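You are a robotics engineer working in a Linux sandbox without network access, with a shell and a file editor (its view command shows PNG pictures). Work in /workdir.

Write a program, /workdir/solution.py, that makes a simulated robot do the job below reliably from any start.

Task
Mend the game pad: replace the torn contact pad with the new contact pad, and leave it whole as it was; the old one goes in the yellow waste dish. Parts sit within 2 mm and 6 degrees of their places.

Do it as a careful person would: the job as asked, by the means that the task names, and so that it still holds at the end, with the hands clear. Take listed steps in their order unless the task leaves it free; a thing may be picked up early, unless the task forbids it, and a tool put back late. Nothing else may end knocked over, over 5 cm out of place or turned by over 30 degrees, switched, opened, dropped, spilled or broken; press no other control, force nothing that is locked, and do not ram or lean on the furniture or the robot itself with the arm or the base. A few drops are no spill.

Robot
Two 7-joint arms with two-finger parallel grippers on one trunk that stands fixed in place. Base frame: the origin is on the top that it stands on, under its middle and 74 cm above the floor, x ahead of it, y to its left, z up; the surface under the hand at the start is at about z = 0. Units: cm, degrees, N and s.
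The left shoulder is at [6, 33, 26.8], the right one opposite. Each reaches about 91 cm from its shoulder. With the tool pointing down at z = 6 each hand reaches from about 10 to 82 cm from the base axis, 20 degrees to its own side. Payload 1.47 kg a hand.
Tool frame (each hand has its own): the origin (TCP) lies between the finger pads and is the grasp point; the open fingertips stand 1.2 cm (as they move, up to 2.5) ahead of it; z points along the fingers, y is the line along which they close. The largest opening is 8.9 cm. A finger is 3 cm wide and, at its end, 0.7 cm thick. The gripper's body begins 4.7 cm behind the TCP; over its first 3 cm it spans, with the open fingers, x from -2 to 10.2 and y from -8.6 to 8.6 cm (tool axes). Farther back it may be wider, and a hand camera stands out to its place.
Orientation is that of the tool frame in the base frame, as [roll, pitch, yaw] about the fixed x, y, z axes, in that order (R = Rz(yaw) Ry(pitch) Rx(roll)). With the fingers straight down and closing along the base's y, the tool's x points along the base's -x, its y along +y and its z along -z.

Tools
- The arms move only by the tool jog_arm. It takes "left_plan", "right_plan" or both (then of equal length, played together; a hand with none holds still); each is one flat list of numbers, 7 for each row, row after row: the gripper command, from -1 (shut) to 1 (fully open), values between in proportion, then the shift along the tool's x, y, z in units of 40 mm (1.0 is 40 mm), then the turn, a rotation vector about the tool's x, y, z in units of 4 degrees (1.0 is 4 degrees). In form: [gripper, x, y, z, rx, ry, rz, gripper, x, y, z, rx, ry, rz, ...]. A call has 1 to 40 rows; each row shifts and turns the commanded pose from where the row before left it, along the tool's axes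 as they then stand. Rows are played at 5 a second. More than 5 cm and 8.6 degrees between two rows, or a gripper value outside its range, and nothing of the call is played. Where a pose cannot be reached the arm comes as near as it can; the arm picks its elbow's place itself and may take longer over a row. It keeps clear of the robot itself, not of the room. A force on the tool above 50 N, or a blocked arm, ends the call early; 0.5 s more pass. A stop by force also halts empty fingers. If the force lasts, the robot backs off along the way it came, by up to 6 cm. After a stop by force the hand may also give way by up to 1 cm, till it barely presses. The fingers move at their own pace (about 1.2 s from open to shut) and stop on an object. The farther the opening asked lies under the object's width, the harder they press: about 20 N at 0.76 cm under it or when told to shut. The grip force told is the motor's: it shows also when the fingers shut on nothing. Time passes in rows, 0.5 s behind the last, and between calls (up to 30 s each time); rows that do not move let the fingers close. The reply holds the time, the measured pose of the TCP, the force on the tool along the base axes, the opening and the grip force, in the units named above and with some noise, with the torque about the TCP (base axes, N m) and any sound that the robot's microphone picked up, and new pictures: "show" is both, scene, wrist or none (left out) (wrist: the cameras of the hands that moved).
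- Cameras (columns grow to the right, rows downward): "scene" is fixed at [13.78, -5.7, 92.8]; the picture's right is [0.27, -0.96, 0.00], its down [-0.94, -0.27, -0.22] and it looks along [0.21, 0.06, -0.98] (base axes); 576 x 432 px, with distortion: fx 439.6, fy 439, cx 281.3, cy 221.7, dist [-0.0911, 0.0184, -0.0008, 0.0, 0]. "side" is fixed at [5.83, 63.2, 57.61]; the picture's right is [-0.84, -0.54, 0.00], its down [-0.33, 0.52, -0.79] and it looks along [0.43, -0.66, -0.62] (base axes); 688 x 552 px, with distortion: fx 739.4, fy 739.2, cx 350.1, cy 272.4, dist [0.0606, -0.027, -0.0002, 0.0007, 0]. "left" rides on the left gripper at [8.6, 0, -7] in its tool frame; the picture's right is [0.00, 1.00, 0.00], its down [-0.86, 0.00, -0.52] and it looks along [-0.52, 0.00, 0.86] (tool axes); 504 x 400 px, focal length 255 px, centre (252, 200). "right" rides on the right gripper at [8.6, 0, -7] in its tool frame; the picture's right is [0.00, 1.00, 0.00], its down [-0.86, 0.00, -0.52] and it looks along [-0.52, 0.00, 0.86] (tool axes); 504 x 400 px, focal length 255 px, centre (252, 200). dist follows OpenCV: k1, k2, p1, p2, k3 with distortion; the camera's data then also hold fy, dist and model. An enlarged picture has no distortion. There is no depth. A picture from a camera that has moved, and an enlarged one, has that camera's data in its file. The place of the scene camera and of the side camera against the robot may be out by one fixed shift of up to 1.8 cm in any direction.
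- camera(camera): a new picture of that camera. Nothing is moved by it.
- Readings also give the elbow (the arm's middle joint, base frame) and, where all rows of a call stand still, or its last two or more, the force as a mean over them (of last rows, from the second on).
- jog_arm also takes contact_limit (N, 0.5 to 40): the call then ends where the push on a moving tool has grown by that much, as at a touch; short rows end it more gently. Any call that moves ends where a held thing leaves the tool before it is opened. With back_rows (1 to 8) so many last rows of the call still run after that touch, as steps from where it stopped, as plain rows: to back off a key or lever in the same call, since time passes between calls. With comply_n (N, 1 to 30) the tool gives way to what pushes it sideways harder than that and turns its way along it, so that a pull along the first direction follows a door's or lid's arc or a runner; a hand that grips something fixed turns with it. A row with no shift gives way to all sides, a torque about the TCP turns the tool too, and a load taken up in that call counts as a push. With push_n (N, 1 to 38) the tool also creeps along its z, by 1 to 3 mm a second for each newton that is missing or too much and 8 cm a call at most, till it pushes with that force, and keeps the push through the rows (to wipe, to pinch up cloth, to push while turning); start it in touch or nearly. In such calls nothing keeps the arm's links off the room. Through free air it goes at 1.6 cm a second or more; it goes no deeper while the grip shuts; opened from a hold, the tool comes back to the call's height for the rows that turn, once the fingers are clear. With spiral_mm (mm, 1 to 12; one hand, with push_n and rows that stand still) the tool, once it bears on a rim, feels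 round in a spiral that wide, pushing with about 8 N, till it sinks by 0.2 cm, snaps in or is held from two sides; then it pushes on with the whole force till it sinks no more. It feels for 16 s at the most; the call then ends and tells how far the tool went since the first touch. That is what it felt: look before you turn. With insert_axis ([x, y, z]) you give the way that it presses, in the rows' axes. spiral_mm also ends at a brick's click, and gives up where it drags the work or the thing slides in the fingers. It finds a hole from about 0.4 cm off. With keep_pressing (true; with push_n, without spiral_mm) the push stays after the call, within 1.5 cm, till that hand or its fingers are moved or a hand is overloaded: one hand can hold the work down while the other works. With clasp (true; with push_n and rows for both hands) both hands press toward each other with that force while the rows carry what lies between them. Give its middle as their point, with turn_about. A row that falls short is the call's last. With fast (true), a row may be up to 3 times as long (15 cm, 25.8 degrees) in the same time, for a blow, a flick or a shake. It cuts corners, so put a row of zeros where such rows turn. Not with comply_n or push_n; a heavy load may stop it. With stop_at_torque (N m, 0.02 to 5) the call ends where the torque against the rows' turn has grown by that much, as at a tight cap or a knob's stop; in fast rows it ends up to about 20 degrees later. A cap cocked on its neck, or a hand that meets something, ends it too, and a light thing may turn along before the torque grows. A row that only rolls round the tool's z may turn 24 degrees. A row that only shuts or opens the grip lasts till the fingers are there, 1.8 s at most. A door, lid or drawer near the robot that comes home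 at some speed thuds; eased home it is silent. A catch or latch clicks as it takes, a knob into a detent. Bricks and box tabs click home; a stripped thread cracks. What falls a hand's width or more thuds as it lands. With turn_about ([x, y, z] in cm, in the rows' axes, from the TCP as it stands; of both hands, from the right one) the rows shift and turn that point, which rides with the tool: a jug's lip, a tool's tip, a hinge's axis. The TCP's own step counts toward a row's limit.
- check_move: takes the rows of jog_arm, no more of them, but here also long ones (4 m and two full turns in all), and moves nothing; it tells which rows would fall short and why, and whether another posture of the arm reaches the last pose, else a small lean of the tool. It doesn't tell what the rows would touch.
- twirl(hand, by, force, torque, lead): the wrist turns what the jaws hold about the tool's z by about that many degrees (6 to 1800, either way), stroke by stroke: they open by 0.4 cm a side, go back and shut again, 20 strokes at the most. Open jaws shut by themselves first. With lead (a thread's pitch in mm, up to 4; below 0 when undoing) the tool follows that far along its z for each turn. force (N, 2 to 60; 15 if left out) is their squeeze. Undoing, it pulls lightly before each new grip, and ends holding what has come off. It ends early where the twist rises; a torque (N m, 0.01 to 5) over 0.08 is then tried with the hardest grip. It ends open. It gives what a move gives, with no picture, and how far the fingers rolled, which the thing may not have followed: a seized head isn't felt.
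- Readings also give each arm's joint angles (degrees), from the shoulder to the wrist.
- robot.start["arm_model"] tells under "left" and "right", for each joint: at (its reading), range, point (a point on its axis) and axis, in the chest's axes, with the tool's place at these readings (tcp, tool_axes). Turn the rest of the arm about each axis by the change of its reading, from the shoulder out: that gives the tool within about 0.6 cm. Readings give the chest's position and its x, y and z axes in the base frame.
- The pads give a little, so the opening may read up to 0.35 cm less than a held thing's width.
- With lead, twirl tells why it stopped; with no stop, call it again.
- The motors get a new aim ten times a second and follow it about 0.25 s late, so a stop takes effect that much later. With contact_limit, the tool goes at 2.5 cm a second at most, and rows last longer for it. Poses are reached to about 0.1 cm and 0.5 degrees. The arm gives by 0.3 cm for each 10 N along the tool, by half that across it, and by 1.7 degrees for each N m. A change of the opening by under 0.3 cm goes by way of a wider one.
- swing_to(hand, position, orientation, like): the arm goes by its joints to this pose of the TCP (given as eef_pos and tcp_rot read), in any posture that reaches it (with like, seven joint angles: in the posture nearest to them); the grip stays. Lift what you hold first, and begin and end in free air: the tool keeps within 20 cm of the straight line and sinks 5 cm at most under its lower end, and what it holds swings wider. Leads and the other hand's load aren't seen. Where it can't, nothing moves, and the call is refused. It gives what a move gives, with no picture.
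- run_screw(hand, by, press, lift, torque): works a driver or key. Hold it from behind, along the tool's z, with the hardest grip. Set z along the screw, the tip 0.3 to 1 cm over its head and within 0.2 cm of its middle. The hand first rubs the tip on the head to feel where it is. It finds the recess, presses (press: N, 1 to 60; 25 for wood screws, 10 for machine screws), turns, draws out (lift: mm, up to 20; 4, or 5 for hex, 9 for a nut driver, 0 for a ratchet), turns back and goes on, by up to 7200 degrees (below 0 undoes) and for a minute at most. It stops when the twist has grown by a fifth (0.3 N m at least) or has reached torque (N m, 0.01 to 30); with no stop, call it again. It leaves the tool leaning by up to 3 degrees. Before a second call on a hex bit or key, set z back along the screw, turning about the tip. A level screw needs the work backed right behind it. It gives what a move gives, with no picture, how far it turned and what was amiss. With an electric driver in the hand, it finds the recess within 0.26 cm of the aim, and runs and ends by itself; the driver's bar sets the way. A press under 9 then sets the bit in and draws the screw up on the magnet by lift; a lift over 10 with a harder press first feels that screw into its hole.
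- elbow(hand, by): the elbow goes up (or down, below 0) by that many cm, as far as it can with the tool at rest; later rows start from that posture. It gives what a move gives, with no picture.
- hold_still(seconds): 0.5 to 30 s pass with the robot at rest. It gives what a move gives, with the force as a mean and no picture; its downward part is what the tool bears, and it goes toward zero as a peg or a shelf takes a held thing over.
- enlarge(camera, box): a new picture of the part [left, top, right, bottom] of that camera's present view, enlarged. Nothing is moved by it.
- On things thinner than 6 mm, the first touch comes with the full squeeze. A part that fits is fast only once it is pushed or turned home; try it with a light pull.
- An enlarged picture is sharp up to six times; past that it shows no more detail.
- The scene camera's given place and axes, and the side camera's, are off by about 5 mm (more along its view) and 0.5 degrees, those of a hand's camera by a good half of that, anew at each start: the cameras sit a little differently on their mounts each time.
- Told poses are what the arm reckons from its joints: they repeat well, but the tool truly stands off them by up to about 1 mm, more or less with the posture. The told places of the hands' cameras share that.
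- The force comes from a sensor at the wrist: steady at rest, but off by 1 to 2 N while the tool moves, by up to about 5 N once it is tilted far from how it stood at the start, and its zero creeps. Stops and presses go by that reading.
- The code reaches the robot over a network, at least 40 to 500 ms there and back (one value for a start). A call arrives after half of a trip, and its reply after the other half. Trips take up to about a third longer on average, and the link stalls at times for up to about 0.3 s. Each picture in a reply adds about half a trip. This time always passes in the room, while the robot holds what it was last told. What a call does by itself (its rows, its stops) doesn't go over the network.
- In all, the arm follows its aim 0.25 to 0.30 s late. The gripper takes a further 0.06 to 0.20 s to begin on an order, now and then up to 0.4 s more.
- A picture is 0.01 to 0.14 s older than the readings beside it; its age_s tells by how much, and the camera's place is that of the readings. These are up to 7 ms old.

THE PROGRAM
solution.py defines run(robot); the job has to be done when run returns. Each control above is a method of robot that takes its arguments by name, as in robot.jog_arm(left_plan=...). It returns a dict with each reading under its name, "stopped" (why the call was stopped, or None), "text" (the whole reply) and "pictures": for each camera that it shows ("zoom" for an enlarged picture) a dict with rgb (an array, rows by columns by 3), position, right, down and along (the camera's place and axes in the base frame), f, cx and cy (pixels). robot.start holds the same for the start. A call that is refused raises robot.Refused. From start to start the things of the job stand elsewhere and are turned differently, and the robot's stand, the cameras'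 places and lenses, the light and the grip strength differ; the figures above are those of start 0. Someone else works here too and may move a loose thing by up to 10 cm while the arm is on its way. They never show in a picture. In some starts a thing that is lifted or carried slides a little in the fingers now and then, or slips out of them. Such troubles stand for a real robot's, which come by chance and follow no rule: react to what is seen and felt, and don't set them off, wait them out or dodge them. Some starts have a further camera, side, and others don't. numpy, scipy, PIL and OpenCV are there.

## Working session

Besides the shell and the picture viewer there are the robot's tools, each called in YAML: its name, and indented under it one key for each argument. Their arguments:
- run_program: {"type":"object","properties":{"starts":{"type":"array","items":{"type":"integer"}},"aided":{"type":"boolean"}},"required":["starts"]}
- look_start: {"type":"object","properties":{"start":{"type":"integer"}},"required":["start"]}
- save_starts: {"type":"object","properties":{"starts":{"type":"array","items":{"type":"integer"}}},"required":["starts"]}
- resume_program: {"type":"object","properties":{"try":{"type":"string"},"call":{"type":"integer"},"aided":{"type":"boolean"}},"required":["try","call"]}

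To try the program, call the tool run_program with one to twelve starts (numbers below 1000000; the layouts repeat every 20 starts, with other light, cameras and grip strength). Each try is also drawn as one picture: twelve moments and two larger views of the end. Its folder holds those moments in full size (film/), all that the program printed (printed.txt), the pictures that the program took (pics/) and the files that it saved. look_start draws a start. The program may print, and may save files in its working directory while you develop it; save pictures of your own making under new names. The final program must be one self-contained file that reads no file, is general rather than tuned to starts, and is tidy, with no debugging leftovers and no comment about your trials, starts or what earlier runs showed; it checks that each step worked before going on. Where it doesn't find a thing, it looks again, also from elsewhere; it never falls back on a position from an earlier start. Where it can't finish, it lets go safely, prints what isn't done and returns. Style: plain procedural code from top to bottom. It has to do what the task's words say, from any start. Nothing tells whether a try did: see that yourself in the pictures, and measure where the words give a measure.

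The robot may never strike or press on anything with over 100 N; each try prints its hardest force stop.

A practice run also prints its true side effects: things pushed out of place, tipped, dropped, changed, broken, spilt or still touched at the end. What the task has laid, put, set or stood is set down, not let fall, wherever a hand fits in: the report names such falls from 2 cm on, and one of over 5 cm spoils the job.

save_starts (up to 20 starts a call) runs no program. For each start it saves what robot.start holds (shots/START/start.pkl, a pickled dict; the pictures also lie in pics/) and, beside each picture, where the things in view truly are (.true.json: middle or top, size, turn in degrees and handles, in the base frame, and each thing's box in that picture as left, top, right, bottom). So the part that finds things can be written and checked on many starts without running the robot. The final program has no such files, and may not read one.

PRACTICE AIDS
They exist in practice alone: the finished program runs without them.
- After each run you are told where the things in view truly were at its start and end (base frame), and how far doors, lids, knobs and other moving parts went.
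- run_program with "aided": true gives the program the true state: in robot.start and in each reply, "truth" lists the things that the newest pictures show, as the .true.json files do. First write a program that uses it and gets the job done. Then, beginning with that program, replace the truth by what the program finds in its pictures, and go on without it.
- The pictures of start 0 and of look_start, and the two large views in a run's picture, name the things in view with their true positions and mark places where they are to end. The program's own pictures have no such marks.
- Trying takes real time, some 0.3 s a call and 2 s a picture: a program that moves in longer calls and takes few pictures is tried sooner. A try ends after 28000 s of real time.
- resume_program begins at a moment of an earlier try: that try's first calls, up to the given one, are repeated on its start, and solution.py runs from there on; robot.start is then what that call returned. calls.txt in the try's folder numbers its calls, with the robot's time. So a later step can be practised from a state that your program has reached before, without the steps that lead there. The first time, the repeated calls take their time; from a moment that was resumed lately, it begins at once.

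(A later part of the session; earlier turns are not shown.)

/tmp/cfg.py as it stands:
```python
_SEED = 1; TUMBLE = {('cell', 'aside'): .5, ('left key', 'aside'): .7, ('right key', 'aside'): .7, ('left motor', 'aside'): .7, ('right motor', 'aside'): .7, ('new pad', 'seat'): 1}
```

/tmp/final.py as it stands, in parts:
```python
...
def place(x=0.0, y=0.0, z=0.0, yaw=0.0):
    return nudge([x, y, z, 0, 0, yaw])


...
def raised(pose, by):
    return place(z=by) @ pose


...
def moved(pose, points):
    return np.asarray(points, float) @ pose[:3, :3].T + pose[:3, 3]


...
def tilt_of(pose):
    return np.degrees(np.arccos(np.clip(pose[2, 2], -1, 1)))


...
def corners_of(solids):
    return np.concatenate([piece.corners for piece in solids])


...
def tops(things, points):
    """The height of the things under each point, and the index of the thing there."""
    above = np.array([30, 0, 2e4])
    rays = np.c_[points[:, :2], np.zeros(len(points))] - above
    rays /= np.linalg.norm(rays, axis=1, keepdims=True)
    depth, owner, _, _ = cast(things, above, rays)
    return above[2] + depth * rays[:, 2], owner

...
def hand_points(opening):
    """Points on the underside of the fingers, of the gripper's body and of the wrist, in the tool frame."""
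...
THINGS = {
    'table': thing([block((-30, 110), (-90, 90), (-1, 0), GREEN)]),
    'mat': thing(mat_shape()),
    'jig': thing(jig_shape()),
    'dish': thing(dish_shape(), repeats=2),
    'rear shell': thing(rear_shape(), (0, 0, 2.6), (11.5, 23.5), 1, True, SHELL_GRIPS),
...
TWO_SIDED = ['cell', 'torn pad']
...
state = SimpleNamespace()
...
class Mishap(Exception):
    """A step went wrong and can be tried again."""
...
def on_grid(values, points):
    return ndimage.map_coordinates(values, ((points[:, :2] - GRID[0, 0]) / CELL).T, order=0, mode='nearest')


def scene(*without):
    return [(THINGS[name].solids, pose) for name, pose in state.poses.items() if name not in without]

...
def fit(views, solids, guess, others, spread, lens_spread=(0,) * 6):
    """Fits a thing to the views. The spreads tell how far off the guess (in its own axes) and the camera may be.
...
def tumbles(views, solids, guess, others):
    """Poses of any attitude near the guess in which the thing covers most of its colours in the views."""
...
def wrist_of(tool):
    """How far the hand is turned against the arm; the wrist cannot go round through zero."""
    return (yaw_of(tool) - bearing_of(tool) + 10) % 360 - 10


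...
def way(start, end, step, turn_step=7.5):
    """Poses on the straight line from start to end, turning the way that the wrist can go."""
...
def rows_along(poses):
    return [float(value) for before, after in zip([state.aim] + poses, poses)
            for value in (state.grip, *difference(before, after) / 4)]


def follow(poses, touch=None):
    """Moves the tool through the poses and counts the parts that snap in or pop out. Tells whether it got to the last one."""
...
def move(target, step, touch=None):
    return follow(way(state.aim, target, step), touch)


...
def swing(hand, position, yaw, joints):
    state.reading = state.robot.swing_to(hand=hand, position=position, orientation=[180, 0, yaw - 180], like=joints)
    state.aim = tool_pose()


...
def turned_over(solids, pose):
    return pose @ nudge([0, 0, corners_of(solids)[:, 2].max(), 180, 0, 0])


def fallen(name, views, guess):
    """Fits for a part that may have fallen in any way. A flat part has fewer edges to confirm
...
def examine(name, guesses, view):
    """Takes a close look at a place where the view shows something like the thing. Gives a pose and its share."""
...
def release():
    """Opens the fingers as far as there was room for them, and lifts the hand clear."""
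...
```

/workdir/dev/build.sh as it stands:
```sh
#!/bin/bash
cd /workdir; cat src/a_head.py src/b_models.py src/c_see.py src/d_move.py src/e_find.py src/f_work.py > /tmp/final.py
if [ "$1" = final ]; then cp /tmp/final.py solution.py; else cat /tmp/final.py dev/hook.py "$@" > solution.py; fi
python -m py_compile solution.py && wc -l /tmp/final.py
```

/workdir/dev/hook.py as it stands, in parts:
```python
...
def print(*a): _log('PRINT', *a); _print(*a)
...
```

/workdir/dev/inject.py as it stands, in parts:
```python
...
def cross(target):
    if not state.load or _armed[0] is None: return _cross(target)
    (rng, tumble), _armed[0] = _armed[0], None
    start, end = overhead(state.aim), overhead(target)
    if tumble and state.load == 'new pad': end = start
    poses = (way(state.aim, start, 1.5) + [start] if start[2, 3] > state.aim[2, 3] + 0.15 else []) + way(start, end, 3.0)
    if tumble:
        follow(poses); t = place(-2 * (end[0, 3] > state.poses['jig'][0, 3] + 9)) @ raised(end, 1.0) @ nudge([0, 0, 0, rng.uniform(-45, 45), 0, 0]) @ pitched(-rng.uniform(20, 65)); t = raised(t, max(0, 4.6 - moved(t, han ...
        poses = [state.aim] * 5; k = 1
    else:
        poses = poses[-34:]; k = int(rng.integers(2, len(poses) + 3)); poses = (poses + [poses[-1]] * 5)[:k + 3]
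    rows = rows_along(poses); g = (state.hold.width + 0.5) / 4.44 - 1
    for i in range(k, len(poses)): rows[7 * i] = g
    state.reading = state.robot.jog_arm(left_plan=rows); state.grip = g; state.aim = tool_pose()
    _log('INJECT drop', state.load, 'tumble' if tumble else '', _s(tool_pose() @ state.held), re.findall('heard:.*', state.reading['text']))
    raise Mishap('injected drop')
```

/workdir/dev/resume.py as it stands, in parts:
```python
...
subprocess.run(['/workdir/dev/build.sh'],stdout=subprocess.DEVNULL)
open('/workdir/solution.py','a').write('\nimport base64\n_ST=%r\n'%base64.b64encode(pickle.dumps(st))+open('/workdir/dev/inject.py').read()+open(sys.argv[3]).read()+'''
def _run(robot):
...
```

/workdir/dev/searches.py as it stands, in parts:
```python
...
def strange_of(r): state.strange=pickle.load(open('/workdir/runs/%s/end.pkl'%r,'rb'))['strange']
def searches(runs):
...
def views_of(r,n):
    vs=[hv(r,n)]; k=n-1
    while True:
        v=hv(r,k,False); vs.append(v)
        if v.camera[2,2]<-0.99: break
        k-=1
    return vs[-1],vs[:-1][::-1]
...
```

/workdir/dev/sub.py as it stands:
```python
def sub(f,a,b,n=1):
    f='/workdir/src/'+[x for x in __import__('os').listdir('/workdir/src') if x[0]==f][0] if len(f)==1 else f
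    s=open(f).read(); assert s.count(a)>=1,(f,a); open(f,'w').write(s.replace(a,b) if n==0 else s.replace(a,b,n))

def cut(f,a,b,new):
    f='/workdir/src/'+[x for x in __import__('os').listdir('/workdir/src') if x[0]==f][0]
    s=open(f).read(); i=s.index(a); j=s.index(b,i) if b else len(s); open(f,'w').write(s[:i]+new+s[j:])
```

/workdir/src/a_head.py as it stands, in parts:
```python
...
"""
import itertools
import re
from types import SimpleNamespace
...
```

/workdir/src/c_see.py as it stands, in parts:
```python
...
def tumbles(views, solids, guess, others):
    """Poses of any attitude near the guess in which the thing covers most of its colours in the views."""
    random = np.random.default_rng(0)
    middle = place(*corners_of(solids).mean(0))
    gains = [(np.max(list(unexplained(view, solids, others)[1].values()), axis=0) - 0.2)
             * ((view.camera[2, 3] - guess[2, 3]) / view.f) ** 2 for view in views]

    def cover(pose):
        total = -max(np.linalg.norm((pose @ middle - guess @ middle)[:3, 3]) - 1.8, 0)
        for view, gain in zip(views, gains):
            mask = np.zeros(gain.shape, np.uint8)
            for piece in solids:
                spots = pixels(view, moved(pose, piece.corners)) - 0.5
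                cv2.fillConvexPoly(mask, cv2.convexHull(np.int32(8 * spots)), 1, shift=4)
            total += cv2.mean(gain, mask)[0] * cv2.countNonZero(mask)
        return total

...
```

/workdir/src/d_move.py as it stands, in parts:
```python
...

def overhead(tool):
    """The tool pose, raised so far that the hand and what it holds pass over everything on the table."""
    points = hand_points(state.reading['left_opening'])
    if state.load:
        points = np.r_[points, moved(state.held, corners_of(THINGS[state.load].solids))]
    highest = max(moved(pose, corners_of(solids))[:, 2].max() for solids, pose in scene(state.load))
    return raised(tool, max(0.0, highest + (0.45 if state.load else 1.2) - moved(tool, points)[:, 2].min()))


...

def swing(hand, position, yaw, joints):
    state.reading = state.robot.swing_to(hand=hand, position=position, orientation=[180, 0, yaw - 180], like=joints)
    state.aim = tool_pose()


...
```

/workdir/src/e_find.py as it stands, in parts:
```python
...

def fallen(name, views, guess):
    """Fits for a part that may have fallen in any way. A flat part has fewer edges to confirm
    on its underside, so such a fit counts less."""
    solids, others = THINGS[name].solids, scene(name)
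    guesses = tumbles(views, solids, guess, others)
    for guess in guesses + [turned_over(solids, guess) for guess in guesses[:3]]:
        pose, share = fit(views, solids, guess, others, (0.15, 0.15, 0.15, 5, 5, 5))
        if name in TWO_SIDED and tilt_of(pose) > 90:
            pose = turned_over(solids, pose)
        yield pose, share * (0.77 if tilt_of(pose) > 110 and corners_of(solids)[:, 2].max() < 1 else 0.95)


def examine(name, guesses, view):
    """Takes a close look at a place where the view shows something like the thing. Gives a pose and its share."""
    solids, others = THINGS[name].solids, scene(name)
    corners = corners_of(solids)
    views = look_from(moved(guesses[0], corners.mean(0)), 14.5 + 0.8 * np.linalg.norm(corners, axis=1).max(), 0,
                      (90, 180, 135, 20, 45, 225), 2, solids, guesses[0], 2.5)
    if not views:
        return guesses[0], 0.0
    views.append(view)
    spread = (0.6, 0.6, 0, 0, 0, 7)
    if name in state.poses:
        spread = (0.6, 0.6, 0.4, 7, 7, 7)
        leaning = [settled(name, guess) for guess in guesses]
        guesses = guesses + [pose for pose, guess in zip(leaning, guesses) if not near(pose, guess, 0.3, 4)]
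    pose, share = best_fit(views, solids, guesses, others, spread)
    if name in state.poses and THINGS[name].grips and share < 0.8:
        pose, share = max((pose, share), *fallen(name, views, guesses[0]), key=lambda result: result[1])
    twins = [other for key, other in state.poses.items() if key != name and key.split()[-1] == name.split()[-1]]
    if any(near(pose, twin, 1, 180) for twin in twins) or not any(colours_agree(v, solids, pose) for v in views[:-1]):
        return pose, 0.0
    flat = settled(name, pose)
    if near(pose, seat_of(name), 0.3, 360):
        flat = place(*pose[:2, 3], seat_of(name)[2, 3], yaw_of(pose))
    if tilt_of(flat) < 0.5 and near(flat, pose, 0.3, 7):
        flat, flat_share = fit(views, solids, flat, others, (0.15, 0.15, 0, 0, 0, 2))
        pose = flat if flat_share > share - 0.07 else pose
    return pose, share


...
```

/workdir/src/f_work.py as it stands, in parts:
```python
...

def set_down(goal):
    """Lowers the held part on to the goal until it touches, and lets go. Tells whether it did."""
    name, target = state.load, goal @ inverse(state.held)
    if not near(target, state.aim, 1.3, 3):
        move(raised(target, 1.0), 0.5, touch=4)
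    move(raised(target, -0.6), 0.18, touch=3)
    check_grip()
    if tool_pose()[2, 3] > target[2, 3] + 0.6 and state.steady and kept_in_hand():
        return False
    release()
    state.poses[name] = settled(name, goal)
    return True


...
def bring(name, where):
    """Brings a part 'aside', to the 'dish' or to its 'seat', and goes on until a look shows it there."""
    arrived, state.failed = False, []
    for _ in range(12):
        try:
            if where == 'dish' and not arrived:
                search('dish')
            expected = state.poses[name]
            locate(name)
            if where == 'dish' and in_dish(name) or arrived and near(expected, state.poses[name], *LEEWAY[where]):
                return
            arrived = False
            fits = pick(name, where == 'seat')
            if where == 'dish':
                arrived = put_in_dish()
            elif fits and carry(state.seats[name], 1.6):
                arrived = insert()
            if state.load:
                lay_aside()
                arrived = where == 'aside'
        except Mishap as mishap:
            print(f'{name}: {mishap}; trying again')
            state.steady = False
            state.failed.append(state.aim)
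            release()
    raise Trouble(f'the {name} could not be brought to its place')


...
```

View /workdir/runs/033_start42/film.png

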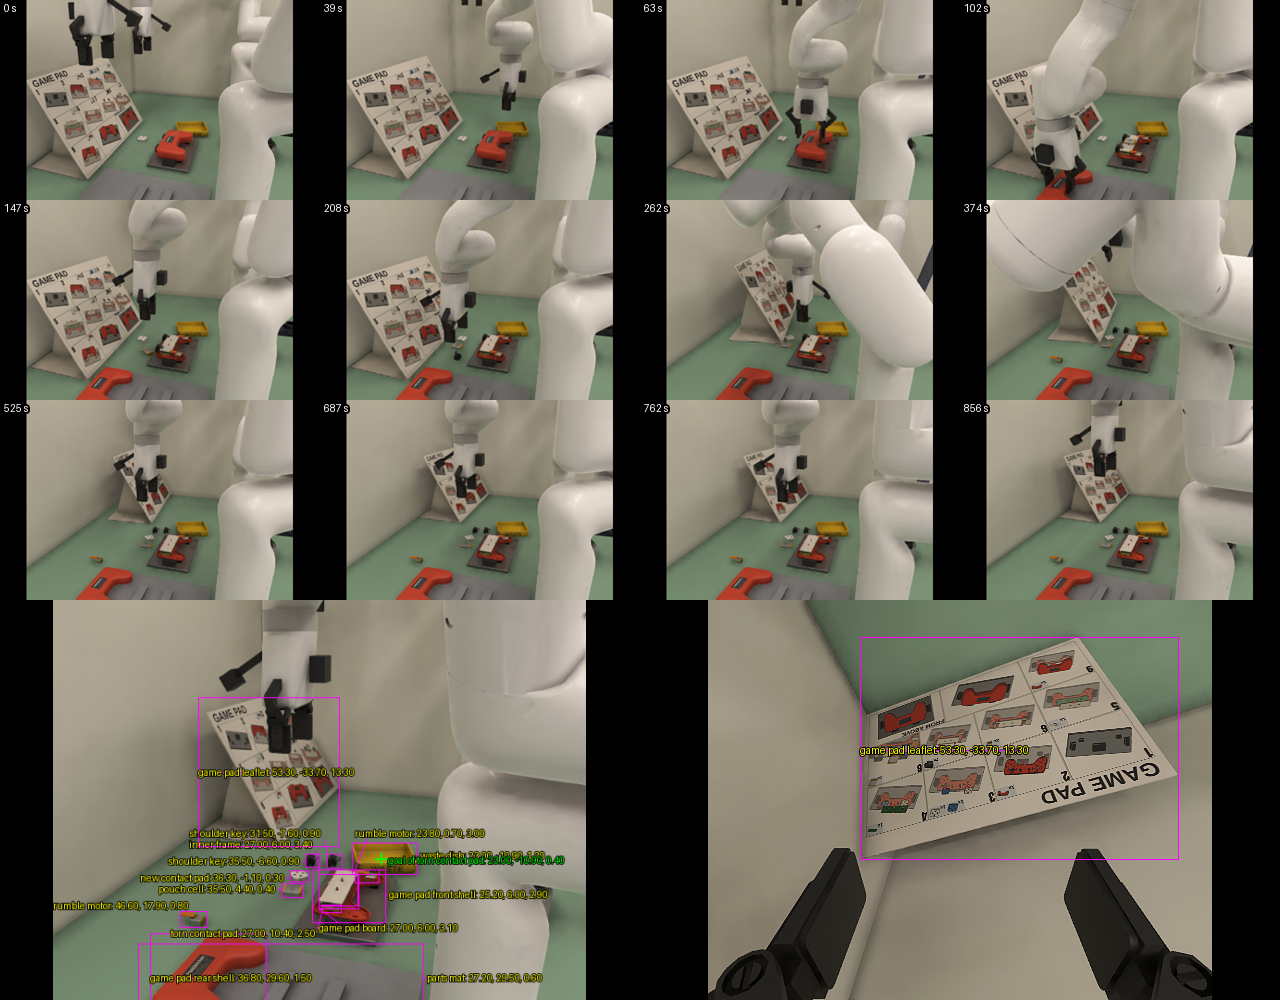

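```bash
cd /workdir && grep -v "^ *fit" runs/033_start42/log.txt | sed -n '/left key aside/,$p' | cut -c1-170 | head -70; sed -n '/bring rear shell aside/,/bring cell/p' runs/033_start42/log.txt | cut -c1-170 | head -30
```

```text
bring left key aside t=170 j3=-25
  pick left key False t=173 j3=-27
    grip c0 w2.4 l0 r0 h0
    move t=178 touch 4 ok off 0.02 -0.01 0.00 F [-0.1, 0.2, -0.1] o 3.08  
    -> False o=2.39 g=28 F=[-0.1, 0.1, 0.3] tool (31.03 9.82 5.22 y-0.1 t0.0)
  lay_aside t=180 j3=-28
    carry (34.50 12.50 -0.00 y0.2 t0.0) t=180 j3=-28
      move t=182 touch None ok off 0.02 0.04 -0.03 F [-0.1, 0.5, -0.1] o 2.39 HEARD: POP 
      INJECT drop left key tumble (33.64 12.43 5.14 y0.1 t20.2) []
  PRINT left key: injected drop; trying again
  search left key t=189 j3=-18
  found v037 (34.49 12.31 1.16 y0.2 t88.9) 91
  pick left key False t=202 j3=-4
    grip c8 w2.4 l0 r1 h91
    move t=214 touch 4 ok off 0.06 -0.05 -0.03 F [0.0, 0.5, 0.0] o 3.64  
    -> False o=2.39 g=21 F=[0.0, 0.4, 0.1] tool (36.52 12.30 2.67 y180.0 t1.1)
  lay_aside t=216 j3=-4
    carry (46.00 39.00 0.42 y-89.5 t24.3) t=216 j3=-4
      kept_in_hand t=222 j3=-108
        like v040 -0.03 max 0.08 at 1.00
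        -> False
      -> False
    move t=224 touch 4 ok off -0.05 0.01 0.02 F [2.2, -1.3, 0.7] o 2.39  
    move t=227 touch 3 STOP off -0.06 0.08 0.25 F [2.2, -1.3, 1.6] o 2.39  
  search left key t=230 j3=-107
  found v043 (45.94 40.20 -0.00 y-89.1 t0.0) 0
  pick left key False t=239 j3=-98
    grip c0 w2.4 l0 r0 h0
    move t=250 touch 4 ok off -0.05 -0.05 -0.04 F [0.3, 0.5, 0.7] o 3.67  
    -> False o=2.39 g=21 F=[0.2, 0.5, 0.6] tool (45.94 38.26 2.96 y-88.9 t0.4)
  lay_aside t=252 j3=-128
    carry (31.50 -7.50 -0.00 y0.2 t0.0) t=252 j3=-128
      kept_in_hand t=262 j3=-112
        like v046 0.90 max 0.90 at 0.00
        -> True
      -> True
    move t=266 touch 3 STOP off 0.01 0.00 0.59 F [0.1, 0.3, 0.7] o 2.39  
bring right key aside t=270 j3=-108
  pick right key False t=272 j3=-91
    grip c0 w2.4 l0 r0 h0
    move t=275 touch 4 ok off -0.03 0.04 0.01 F [-0.3, 0.4, 0.3] o 3.11  
    -> False o=2.39 g=20 F=[0.0, -1.1, 0.4] tool (30.99 2.25 5.23 y0.5 t0.2)
  lay_aside t=277 j3=-99
    carry (35.50 -6.50 -0.00 y0.2 t0.0) t=277 j3=-99
      move t=280 touch None ok off 0.02 -0.05 0.01 F [-0.4, 0.4, 0.4] o 2.39 HEARD: POP 
      kept_in_hand t=280 j3=-110
        like v051 0.89 max 0.89 at 0.00
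        -> True
      -> True
    move t=284 touch 3 STOP off -0.09 0.01 0.57 F [-0.2, 0.4, 1.0] o 2.39  
bring left motor aside t=288 j3=-109
  pick left motor False t=290 j3=-66
    grip c0 w1.6 l0 r0 h0
    move t=295 touch 4 ok off 0.04 -0.00 -0.05 F [-0.1, 0.4, 0.2] o 2.39  
    -> False o=1.60 g=19 F=[-0.3, -0.7, 0.3] tool (23.03 11.33 5.15 y0.1 t0.3)
  lay_aside t=297 j3=-75
    carry (39.00 16.00 -0.00 y0.2 t0.0) t=297 j3=-75
      move t=300 touch None ok off -0.03 0.02 0.04 F [-0.3, 0.3, 0.0] o 1.6 HEARD: POP 
      INJECT drop left motor tumble (39.55 15.32 13.06 y-0.1 t61.7) ['heard: thud']
  PRINT left motor: injected drop; trying again
  search left motor t=310 j3=-36
    unreach left hand would fall short: row 8, 9, 10, 11 (row 8: the arm is stretched; short by 4.4 cm and 3.0 degrees; no
    unreach left hand would fall short: row 8, 9, 10, 11 (row 8: the arm is stretched; short by 3.7 cm and 8.0 degrees; no
    unreach left hand would fall short: row 8, 9, 10, 11 (row 8: the arm is stretched; short by 3.5 cm and 4.0 degrees; no
    unreach left hand would fall short: row 7, 8, 9, 10, 11 (row 7: the arm is stretched; short by 2.5 cm and 4.0 degrees;
    unreach left hand would fall short: row 7, 8, 9, 10, 11 (row 7: the arm is stretched; short by 1.3 cm and 1.0 degrees;
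    unreach left hand would fall short: row 7, 8, 9, 10 (row 7: the arm is stretched; short by 0.5 cm and 1.0 degrees; no 
    unreach left hand would fall short: row 7, 8, 9, 10 (row 7: the arm would meet the other arm; short by 3.5 cm and 3.0 
    unreach left hand would fall short: row 7, 8, 9, 10 (row 7: the arm would meet the other arm; short by 1.2 cm and 3.0 
    unreach left hand would fall short: row 7, 8, 9, 10 (row 7: the arm would meet the other arm; short by 2.8 cm and 4.0 
bring rear shell aside t=55 j3=-10
  fit v012 rear shell share 0.90 (26.94 5.96 2.60 y0.3 t0.0) [-0.02 -0.04 0.00 | 0.0 0.0 0.0]  
  pick rear shell False t=60 j3=-7
    grip c0 w5.0 l0 r0 h0
    move t=64 touch 4 ok off 0.02 0.00 0.07 F [-0.2, 0.4, -0.2] o 6.48  
    fit v013 rear shell share 0.86 (26.92 5.98 2.60 y0.2 t0.0) [-0.02 0.02 0.00 | 0.0 0.0 -0.1]  
    fit v014 rear shell share 0.84 (26.93 6.00 2.59 y0.1 t0.2) [-0.06 0.00 0.00 | 0.0 -0.0 -0.1]  
    -> False o=5.00 g=28 F=[-0.2, 0.0, 0.3] tool (26.97 5.96 5.55 y90.3 t0.2)
  lay_aside t=66 j3=-7
    carry (38.50 29.50 0.40 y0.2 t0.0) t=66 j3=-7
      move t=70 touch None ok off -0.05 0.10 -0.10 F [-0.6, 0.4, -0.3] o 4.25 HEARD: POP 
      kept_in_hand t=70 j3=-36
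  PRINT rear shell: the fingers do not hold it; trying again
  search rear shell t=73 j3=-34
    fit v015 rear shell share 0.67 (37.88 28.32 0.40 y0.4 t0.0) [-0.58 -1.27 0.00 | 0.0 0.0 0.2]  
    fit v017 rear shell share 0.86 (37.89 28.27 0.33 y0.5 t0.3) [0.33 -0.32 -0.07 | 0.3 0.1 0.5]  
    fit v017 rear shell share 0.86 (37.90 28.27 0.33 y0.5 t0.3) [-0.35 1.30 -0.07 | 0.2 0.2 20.5]  
    fit v017 rear shell share 0.38 (34.38 28.23 0.44 y179.5 t4.6) [0.28 -0.50 0.04 | -1.0 -4.5 -0.5]  LOW
    fit v017 rear shell share 0.45 (37.95 28.26 0.34 y-179.7 t0.9) [-0.53 -0.34 -0.06 | 0.8 0.5 -19.7]  LOW
    fit v017 rear shell share 0.19 (37.67 29.55 0.25 y25.7 t6.0) [-0.14 -0.49 -0.15 | -1.6 5.7 -4.4]  LOW
    fit v017 rear shell share 0.18 (37.38 28.34 0.39 y159.9 t0.4) [-0.38 0.34 -0.01 | 0.0 0.4 -0.1]  LOW
    fit v017 rear shell share 0.13 (40.83 23.66 0.26 y-87.5 t5.7) [-0.64 -0.31 -0.14 | -5.7 -0.1 2.5]  LOW
    fit v017 rear shell share 0.11 (35.11 34.61 0.28 y87.0 t3.8) [-0.19 0.31 -0.12 | -2.5 2.9 -3.1]  LOW
    fit v017 rear shell share 0.09 (35.11 34.69 0.84 y86.6 t1.4) [-0.11 0.32 0.02 | -2.4 -0.9 -3.4]  LOW
    fit v017 rear shell share 0.86 (37.89 28.27 0.33 y0.5 t0.3) [0.00 0.00 -0.00 | -0.0 -0.0 -0.0]  
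    fit v017 rear shell share 0.87 (37.90 28.26 0.40 y0.5 t0.0) [0.01 -0.01 0.00 | 0.0 0.0 0.0]  
  found v017 (37.90 28.26 0.40 y0.5 t0.0) 0
  pick rear shell False t=83 j3=-10
    grip c0 w5.0 l0 r-0 h0
    move t=93 touch 4 ok off -0.03 0.03 -0.02 F [-0.2, -0.1, -0.1] o 7.07  
```

```bash
cd /workdir && cat dev/pic.py dev/all.py dev/searches.py dev/tumble.py; grep "fit v045" runs/033_start46/log.txt | cut -c1-130; grep "fit v033" runs/033_start43/log.txt | cut -c1-130
```

```text
exec(open('/workdir/dev/vis.py').read())
# usage: pic.py run n[:k] ... ; draws fit k (default last) on picture n
ims=[]; run=None
for a in sys.argv[1:]:
    if '_' in a: run=a; continue
    n,*k=a.split(':'); v=hv(run,int(n))
    im=v.rgb.copy(); t=''
    if v.fits and k!=['n']:
        nm,g,p,sp,nv=v.fits[int(k[0]) if k else -1]
        if nm in THINGS: im=draw(v,THINGS[nm].solids,p,scene(nm)); t=nm
    ims.append(label(im,'%s %s %s'%(run[4:],a,t)))
sheet(ims,3 if len(ims)>4 else 2,w=504)
exec(open('/workdir/dev/vis.py').read())
for _f in ('d_move','e_find','f_work'): exec(open('/workdir/src/%s.py'%_f).read())
"""collects (overhead view, close views) of searches for known parts from logs"""
exec(open('/workdir/dev/vis.py').read())
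for _f in ('d_move','e_find','f_work'): exec(open('/workdir/src/%s.py'%_f).read())
state.strange=np.zeros(GRID.shape[:2])
def strange_of(r): state.strange=pickle.load(open('/workdir/runs/%s/end.pkl'%r,'rb'))['strange']
def searches(runs):
    out=[]
    for d in sorted(sum([glob.glob('/workdir/runs/%s*'%a) for a in runs],[])):
        r=d.split('/')[-1]
        try: L=open(d+'/log.txt').read().split('\n')
        except FileNotFoundError: continue
        cur=None
        for l in L:
            s=l.strip(); ind=len(l)-len(l.lstrip())
            if cur and ind<=cur[1]: cur=None
            if s.startswith('search') and ind>0 and 'dish' not in s: cur=(re.sub(r' t=.*','',s[7:]),ind); seen=set()
            elif cur and s.startswith('fit'):
                n=int(s[5:8])
                if n not in seen and not seen:
                    seen.add(n); out.append((r,cur[0],n))
    return out
def views_of(r,n):
    vs=[hv(r,n)]; k=n-1
    while True:
        v=hv(r,k,False); vs.append(v)
        if v.camera[2,2]<-0.99: break
        k-=1
    return vs[-1],vs[:-1][::-1]
def truth_of(v,name,near_xy):
    key={'left key':'shoulder key','right key':'shoulder key','left motor':'rumble','right motor':'rumble','torn pad':'torn','new pad':'new contact'}.get(name,name)
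    c=[t for t in v.truth if key in t['name'] and 'centre' in t]
    return min(c,key=lambda t:np.linalg.norm(np.array(t['centre'][:2])-near_xy)) if c else None
exec(open('/workdir/dev/searches.py').read())
from multiprocessing import Pool
def one(a):
    r,name,n=a
    try: top,vs=views_of(r,n)
    except Exception: return None
    solids=THINGS[name].solids; others=scene(name)
    if not vs: return None
    fits=vs[-1].fits; g=fits[0][1]; views=vs+[top]; spread=(0.6,0.6,0.4,7,7,7)
    gs=[f[1] for f in fits if tilt_of(f[1])<30][:10]
    p0,s0=best_fit(views,solids,gs,others,spread)
    if s0>.8: return None
    t=time.time(); ps=tumbles(views,solids,g,others); t1=time.time()-t
    res=[fit(views,solids,p,others,(.15,.15,.15,5,5,5)) for p in ps]; k=int(np.argmax([s for _,s in res])); p,s=res[k]
    old=max(f_[0] for f_ in [(0,)]) 
    ims=[label(draw(v,solids,p,others),'%s %s %d'%(r[1:],name,n)) for v in vs[:2]]
    return '%s %s %d up %.2f t%.0f | tumble #%d %.2f t%.0f z%.1f  %s %.0fs'%(r,name,n,s0,tilt_of(p0),k,s,tilt_of(p),p[2,3],[round(s,2) for _,s in res[:5]],t1),ims,s-s0
def searches2(runs):
    out=[]
    for d in sorted(sum([glob.glob('/workdir/runs/%s*'%a) for a in runs],[])):
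        r=d.split('/')[-1]; name=None; cnt={}
        for l in open(d+'/log.txt'):
            s=l.strip()
            if s.startswith('search'): name=re.sub(r' t=.*','',s[7:]) if l[0]==' ' else None
            if s.startswith(('pick','bring')): name=None
            if name and s.startswith('fit') and name.split()[-1] in ('key','motor','pad','cell'): cnt[(r,name,int(s[5:8]))]=cnt.get((r,name,int(s[5:8])),0)+1
        out+=[k for k,c in cnt.items() if c>3]
    return out
S=searches2(sys.argv[1:]); print(len(S))
with Pool(2) as P: R=[x for x in P.map(one,S) if x]
for x in R: print(x[0].replace('np.float64',''))
sheet([i for x in sorted(R,key=lambda x:-x[2])[:12] for i in x[1]],6,w=300)
    fit v045 right key share 0.53 (48.15 2.03 -0.46 y-165.8 t15.6) [0.03 0.15 -0.46 | -4.0 -15.1 4.8]  LOW
    fit v045 right key share 0.51 (48.21 2.01 -0.32 y12.5 t5.0) [0.23 -0.00 -0.32 | 4.1 -2.9 12.4]  LOW
    fit v045 right key share 0.51 (48.21 1.87 -0.26 y13.7 t2.9) [0.05 -0.39 -0.26 | -1.3 -2.7 -16.3]  LOW
    fit v045 right key share 0.40 (47.94 2.55 -0.24 y-76.9 t8.5) [-0.19 -0.21 -0.24 | -5.0 6.9 12.9]  LOW
    fit v045 right key share 0.36 (48.90 2.07 0.02 y-141.5 t3.0) [-0.50 0.56 0.02 | 1.7 2.5 -1.4]  LOW
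    fit v045 right key share 0.38 (48.06 2.02 -0.00 y-24.4 t7.1) [0.15 -0.10 -0.00 | 7.0 1.4 5.6]  LOW
    fit v045 right key share 0.49 (48.35 1.51 -0.17 y103.9 t2.4) [-0.50 -0.37 -0.17 | 1.9 -1.5 13.8]  LOW
    fit v045 right key share 0.39 (47.94 2.46 -0.24 y-74.8 t7.1) [-0.17 0.25 -0.24 | -4.6 5.4 -15.0]  LOW
    fit v045 right key share 0.52 (48.10 2.02 -0.26 y-165.4 t20.1) [0.10 -0.02 0.17 | -1.2 -4.3 0.7]  LOW
    fit v045 right key share 0.82 (48.41 1.30 1.16 y103.7 t89.2) [-0.28 -0.09 -0.01 | 0.1 -0.4 1.8]  
    fit v045 right key share 0.68 (48.06 3.05 1.17 y-75.6 t89.5) [-0.06 -0.06 -0.01 | 0.0 -1.3 5.4]  
    fit v045 right key share 0.64 (48.05 1.24 0.39 y-73.1 t86.0) [0.08 0.08 -0.01 | -0.6 -3.4 -1.9]  
    fit v045 right key share 0.59 (47.54 2.99 -0.26 y105.9 t86.4) [-0.20 -0.01 0.00 | -0.8 -0.2 -1.4]  
    fit v045 right key share 0.58 (48.36 3.10 0.27 y102.0 t88.6) [0.12 0.02 0.02 | 3.8 -1.1 -6.4]  
    fit v045 right key share 0.51 (47.79 2.98 1.01 y-75.8 t87.8) [-0.14 0.16 0.01 | 3.2 -3.5 -1.2]  LOW
    fit v045 right key share 0.60 (48.68 1.40 -0.19 y-78.9 t89.0) [-0.06 -0.00 0.08 | 1.7 0.7 -0.5]  
    fit v045 right key share 0.83 (48.44 1.31 -0.44 y-77.0 t89.4) [-0.25 -0.09 -0.08 | 1.5 -4.9 7.0]  
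    fit v045 right key share 0.51 (48.36 3.11 0.74 y77.9 t85.4) [0.11 0.02 0.03 | 1.3 -4.5 3.7]  LOW
    fit v045 right key share 0.71 (47.99 3.03 1.16 y-76.4 t89.7) [-0.31 0.10 0.03 | 0.2 1.5 -1.8]  
    fit v045 right key share 0.83 (48.42 1.30 1.17 y103.9 t89.1) [-0.11 0.15 0.03 | 0.5 2.6 -10.4]  
    fit v045 right key share 0.64 (47.67 2.98 0.52 y107.1 t86.5) [-0.03 -0.09 0.03 | -0.6 4.3 1.7]  
    fit v033 left key share 0.29 (39.06 42.24 0.40 y0.7 t1.7) [0.06 0.12 0.00 | -1.3 1.2 0.6]  LOW
    fit v033 left key share 0.43 (39.45 42.17 0.06 y177.3 t3.1) [-0.34 -0.05 -0.34 | -1.1 -2.9 -2.7]  LOW
    fit v033 left key share 0.52 (39.04 41.67 0.14 y88.7 t1.5) [0.06 0.19 -0.26 | 1.0 1.1 -11.3]  LOW
    fit v033 left key share 0.24 (38.79 42.21 0.14 y-26.1 t2.0) [-0.23 -0.02 -0.26 | 0.5 1.9 3.9]  LOW
    fit v033 left key share 0.50 (39.06 41.70 0.11 y87.2 t1.0) [0.04 -0.31 -0.29 | -0.4 0.9 17.2]  LOW
    fit v033 left key share 0.29 (38.72 41.70 0.16 y33.3 t4.7) [-0.28 -0.18 -0.24 | -4.7 -0.3 3.3]  LOW
    fit v033 left key share 0.30 (39.74 42.13 0.20 y-151.8 t2.3) [-0.39 0.35 -0.20 | 1.5 1.8 -1.8]  LOW
    fit v033 left key share 0.26 (39.36 41.88 0.16 y154.7 t3.2) [-0.17 0.04 -0.24 | 0.2 3.2 4.7]  LOW
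    fit v033 left key share 0.52 (39.04 41.68 0.14 y88.3 t1.3) [0.00 -0.00 -0.00 | -0.2 -0.1 -0.4]  LOW
    fit v033 left key share 0.73 (39.04 42.84 0.02 y89.4 t88.6) [0.05 0.05 0.02 | 1.5 2.4 1.7]  
    fit v033 left key share 0.73 (39.06 42.79 -0.03 y89.2 t85.4) [0.03 0.17 -0.16 | -0.4 -9.8 -8.6]  
    fit v033 left key share 0.41 (39.50 42.88 0.98 y-97.9 t83.5) [-0.10 -0.08 -0.01 | -0.7 2.5 -2.4]  LOW
    fit v033 left key share 0.76 (39.02 41.01 0.10 y-90.8 t86.1) [-0.12 -0.02 0.13 | 2.7 6.3 0.8]  
    fit v033 left key share 0.47 (39.12 40.88 0.79 y91.8 t56.2) [-0.17 0.05 0.20 | -0.6 3.4 0.3]  LOW
    fit v033 left key share 0.60 (38.65 41.13 0.32 y-92.2 t88.6) [0.07 0.01 0.03 | 4.8 -1.3 0.7]  
    fit v033 left key share 0.35 (39.58 42.78 0.31 y-107.3 t54.7) [0.06 0.11 -0.06 | -1.4 -1.3 1.2]  LOW
    fit v033 left key share 0.80 (39.02 41.05 0.05 y-90.7 t89.3) [0.12 -0.01 -0.01 | 1.4 -1.8 -1.7]  
    fit v033 left key share 0.77 (39.04 40.99 0.12 y-90.5 t84.9) [-0.27 -0.20 0.17 | 0.1 9.3 8.8]  
    fit v033 left key share 0.38 (39.45 41.12 1.21 y84.0 t84.1) [-0.04 0.07 0.03 | -1.9 -2.3 0.5]  LOW
```

```bash
cd /workdir && python dev/pic.py 033_start46 43 44 45 && cp pics/m.png pics/m1.png && python dev/pic.py 033_start43 31 32 33 && python -c "
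import cv2,numpy as np
a=cv2.imread('/workdir/pics/m1.png');b=cv2.imread('/workdir/pics/m.png')
w=min(a.shape[1],b.shape[1]);cv2.imwrite('/workdir/pics/m.png',np.r_[a[:,:w],b[:,:w]])"
```

```text
(no output)
```

View /workdir/pics/m.png

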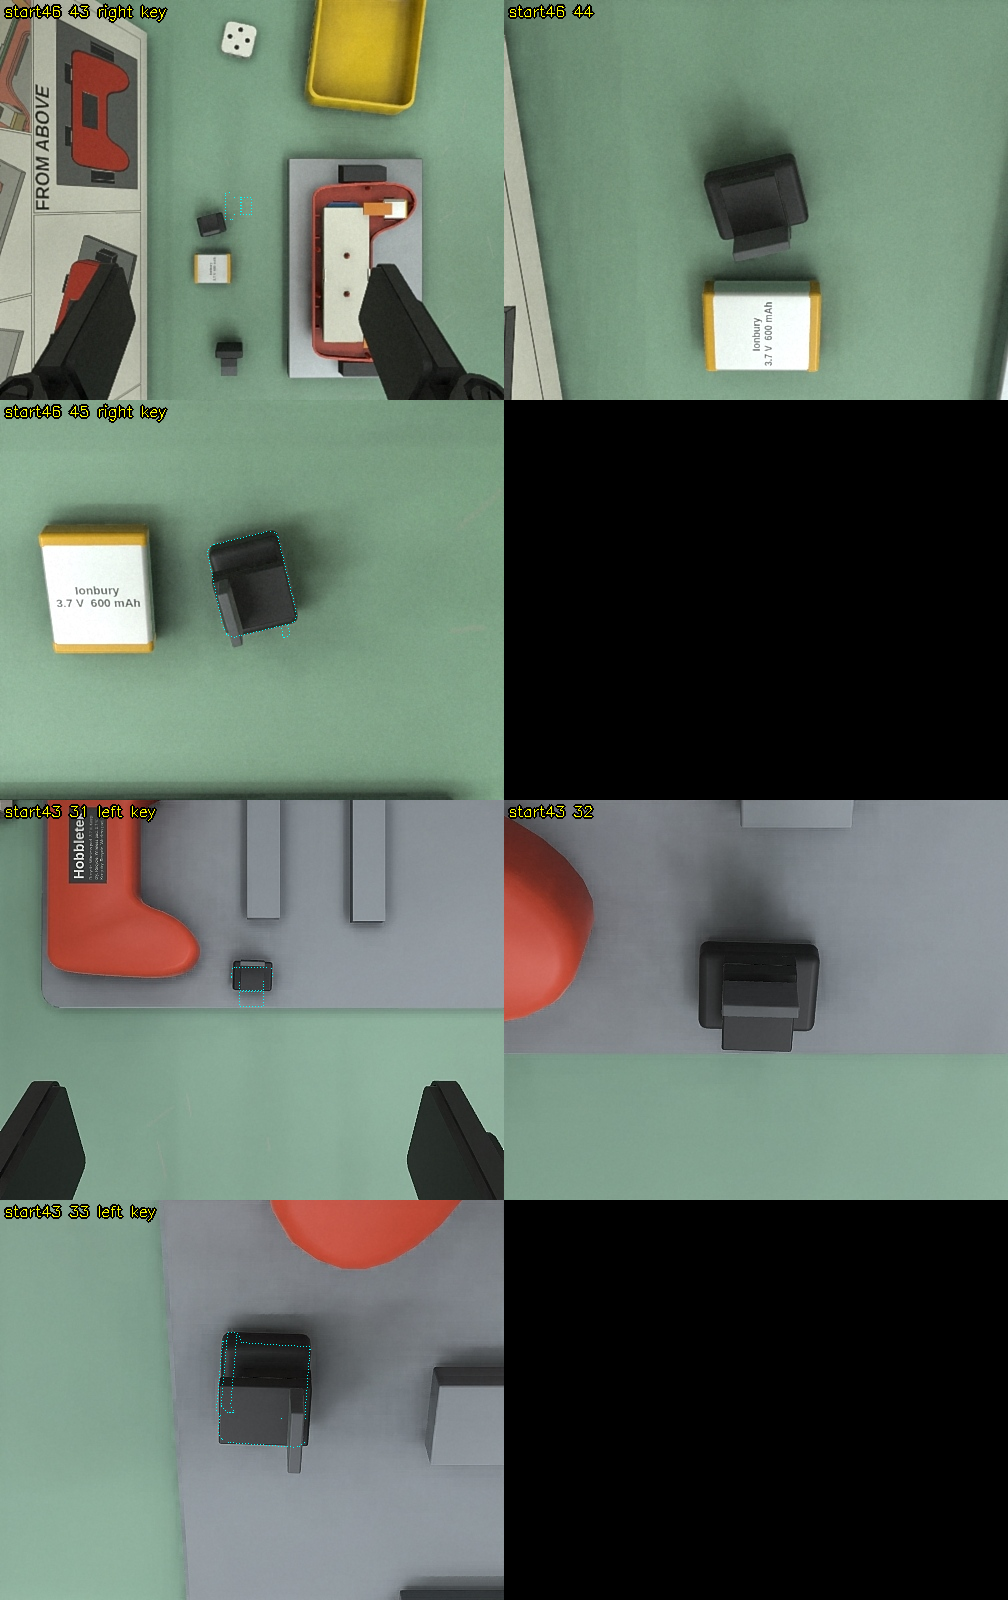

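```bash
cd /workdir && cat dev/sub.py && cat > /tmp/ed.py <<'EOF'
exec(open('/workdir/dev/sub.py').read())
cut('d', 'def overhead(tool):', 'def swing(', '''def hand_and_load(tool):
    points = hand_points(state.reading['left_opening'])
    if state.load:
        points = np.r_[points, moved(state.held, corners_of(THINGS[state.load].solids))]
    return moved(tool, points)


def overhead(tool):
    """The tool pose, raised so far that the hand and what it holds pass over all the known things."""
    highest = max(moved(pose, corners_of(solids))[:, 2].max() for solids, pose in scene(state.load))
    return raised(tool, max(0.0, highest + (0.45 if state.load else 1.2) - hand_and_load(tool)[:, 2].min()))


def lift_for(poses):
    """How much higher the hand would have to be in these poses to keep clear of the strange things."""
    points = np.concatenate([hand_and_load(pose) for pose in poses])
    return max(0.0, (on_grid(state.strange, points) + 1.5 - points[:, 2]).max())


def route(target, step, turn_step):
    """Poses that lead straight up if need be, and then across to above the target."""
    start, end = overhead(state.aim), overhead(target)
    lift = lift_for(way(start, end, 2.0))
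    start, over = raised(start, lift), raised(end, lift)
    up = way(state.aim, start, step / 2) + [start] if start[2, 3] > state.aim[2, 3] + 0.15 else []
    down = [over] + way(over, end, step) if lift else []
    return up + way(start, over, step, turn_step) + down


def cross(target):
    if not follow(route(target, 3.0, 7.5)):
        raise Mishap('the hand did not get there')


def has_room(tool, openings, *without):
    points = np.concatenate([moved(tool, hand_points(opening)) for opening in openings])
    return (points[:, 2] > np.maximum(tops(scene(*without), points)[0], on_grid(state.strange, points)) - 0.02).all()


def reachable(tool):
    if not 12 < wrist_of(tool) < 325 or lift_for([overhead(tool)]):
        return False
    rows = rows_along(route(tool, 6.0, 20.0)[-39:] + [tool])
    return 'every row is in reach' in state.robot.check_move(left_plan=rows)['text']


''')
sub('c', '''        total = -max(np.linalg.norm((pose @ middle - guess @ middle)[:3, 3]) - 1.8, 0)
''', '''        total = -max(np.linalg.norm((pose @ middle - guess @ middle)[:3, 3]) - 1.8, 0)
        total -= 2 * max(-moved(pose, corners)[:, 2].min(), 0)
''')
sub('c', '''    middle = place(*corners_of(solids).mean(0))
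    gains''', '''    corners = corners_of(solids)
    middle = place(*corners.mean(0))
    gains''')
cut('e', 'def fallen(', 'def examine(', '''def fallen(name, views, guess):
    """Fits for a part that may have fallen in any way. A flat part has fewer edges to confirm
    on its underside, so such a fit counts less."""
    solids, others, corners = THINGS[name].solids, scene(name), corners_of(THINGS[name].solids)
    guesses = tumbles(views, solids, guess, others)
    for guess in guesses + [turned_over(solids, guess) for guess in guesses[:3]]:
        pose, share = fit(views, solids, guess, others, (0.15, 0.15, 0.15, 5, 5, 5))
        if name in TWO_SIDED and tilt_of(pose) > 90:
            pose = turned_over(solids, pose)
        if moved(pose, corners)[:, 2].min() > -0.3:
            yield pose, share * (0.77 if tilt_of(pose) > 110 and corners[:, 2].max() < 1 else 0.95)


''')
sub('e', "max((pose, share), *fallen(name, views, guesses[0]), key=lambda result: result[1])", "max([(pose, share), *fallen(name, views, guesses[0])], key=lambda result: result[1])")
sub('f', '''def set_down(goal):''', '''def let_go():
    """Ends a step that went wrong. Whatever is still between the fingers is first lowered until it touches."""
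    if state.load and state.reading['left_opening'] > state.hold.width - 0.6:
        with contextlib.suppress(Mishap):
            move(raised(state.aim, -state.aim[2, 3]), 0.3, touch=3)
    release()


def set_down(goal):''')
sub('f', '''            state.failed.append(state.aim)
            release()''', '''            state.failed.append(state.aim)
            let_go()''')
sub('f', '''        if state.load:
            move(raised(state.aim, -6), 0.3, touch=3)
        release()
''', '''        let_go()
''')
sub('a', 'import itertools\n', 'import contextlib\nimport itertools\n')
EOF
python /tmp/ed.py; cat > /tmp/t.py <<'EOF'
exec(open('/workdir/dev/searches.py').read())
for r,name,n in (('033_start46','right key',45),('033_start43','left key',33),('033_start44','right key',37)):
    strange_of(r); top,vs=views_of(r,n); g=vs[-1].fits[0][1]
    t=time.time(); res=sorted(fallen(name,vs+[top],g),key=lambda x:-x[1]); print(r,time.time()-t,[(round(s,2),p[:3,3].round(1),round(tilt_of(p)),p[2,:3].round(1)) for p,s in res[:3]])
EOF
python /tmp/t.py
```

```text
def sub(f,a,b,n=1):
    f='/workdir/src/'+[x for x in __import__('os').listdir('/workdir/src') if x[0]==f][0] if len(f)==1 else f
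    s=open(f).read(); assert s.count(a)>=1,(f,a); open(f,'w').write(s.replace(a,b) if n==0 else s.replace(a,b,n))

def cut(f,a,b,new):
    f='/workdir/src/'+[x for x in __import__('os').listdir('/workdir/src') if x[0]==f][0]
    s=open(f).read(); i=s.index(a); j=s.index(b,i) if b else len(s); open(f,'w').write(s[:i]+new+s[j:])
033_start46 4.431345701217651 [(np.float64(0.79), array([48.4,  1.3,  1.2]), 91, array([-1., -0., -0.])), (np.float64(0.78), array([48.4,  1.3,  1.2]), 91, array([-1., -0., -0.])), (np.float64(0.66), array([48. ,  3. ,  1.2]), 90, array([-1.,  0., -0.]))]
033_start43 4.394009351730347 [(np.float64(0.85), array([39.1, 42.9,  1.6]), 91, array([-1.,  0., -0.])), (np.float64(0.84), array([39.1, 42.9,  1.6]), 91, array([-1.,  0., -0.])), (np.float64(0.62), array([39. , 41.1,  1.6]), 91, array([-1., -0., -0.]))]
033_start44 4.255232572555542 [(np.float64(0.67), array([34. ,  7.6,  0.9]), 90, array([ 0.3, -1. , -0. ])), (np.float64(0.65), array([34. ,  7.6,  1. ]), 91, array([ 0.3, -1. , -0. ])), (np.float64(0.54), array([32.2,  7.8,  1. ]), 90, array([0.3, 1. , 0. ]))]
```

```bash
cd /workdir && sed -i 's/move(t, 2.0); follow(\[t\] \* 2)/move(t, 2.0); follow([state.aim] * 2)/' dev/inject.py && python - <<'EOF'
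exec(open('/workdir/dev/sub.py').read())
sub('/workdir/dev/inject.py', "poses = (way(state.aim, start, 1.5) + [start] if start[2, 3] > state.aim[2, 3] + 0.15 else []) + way(start, end, 3.0)", "poses = route(end, 3.0, 7.5)")
sub('/workdir/dev/inject.py', "move(t, 2.0); follow", "t = t if lift_for([t]) < 1 else state.aim; move(t, 2.0); follow")
EOF
dev/build.sh dev/inject.py /tmp/cfg.py
```

```text
1316 /tmp/final.py
```

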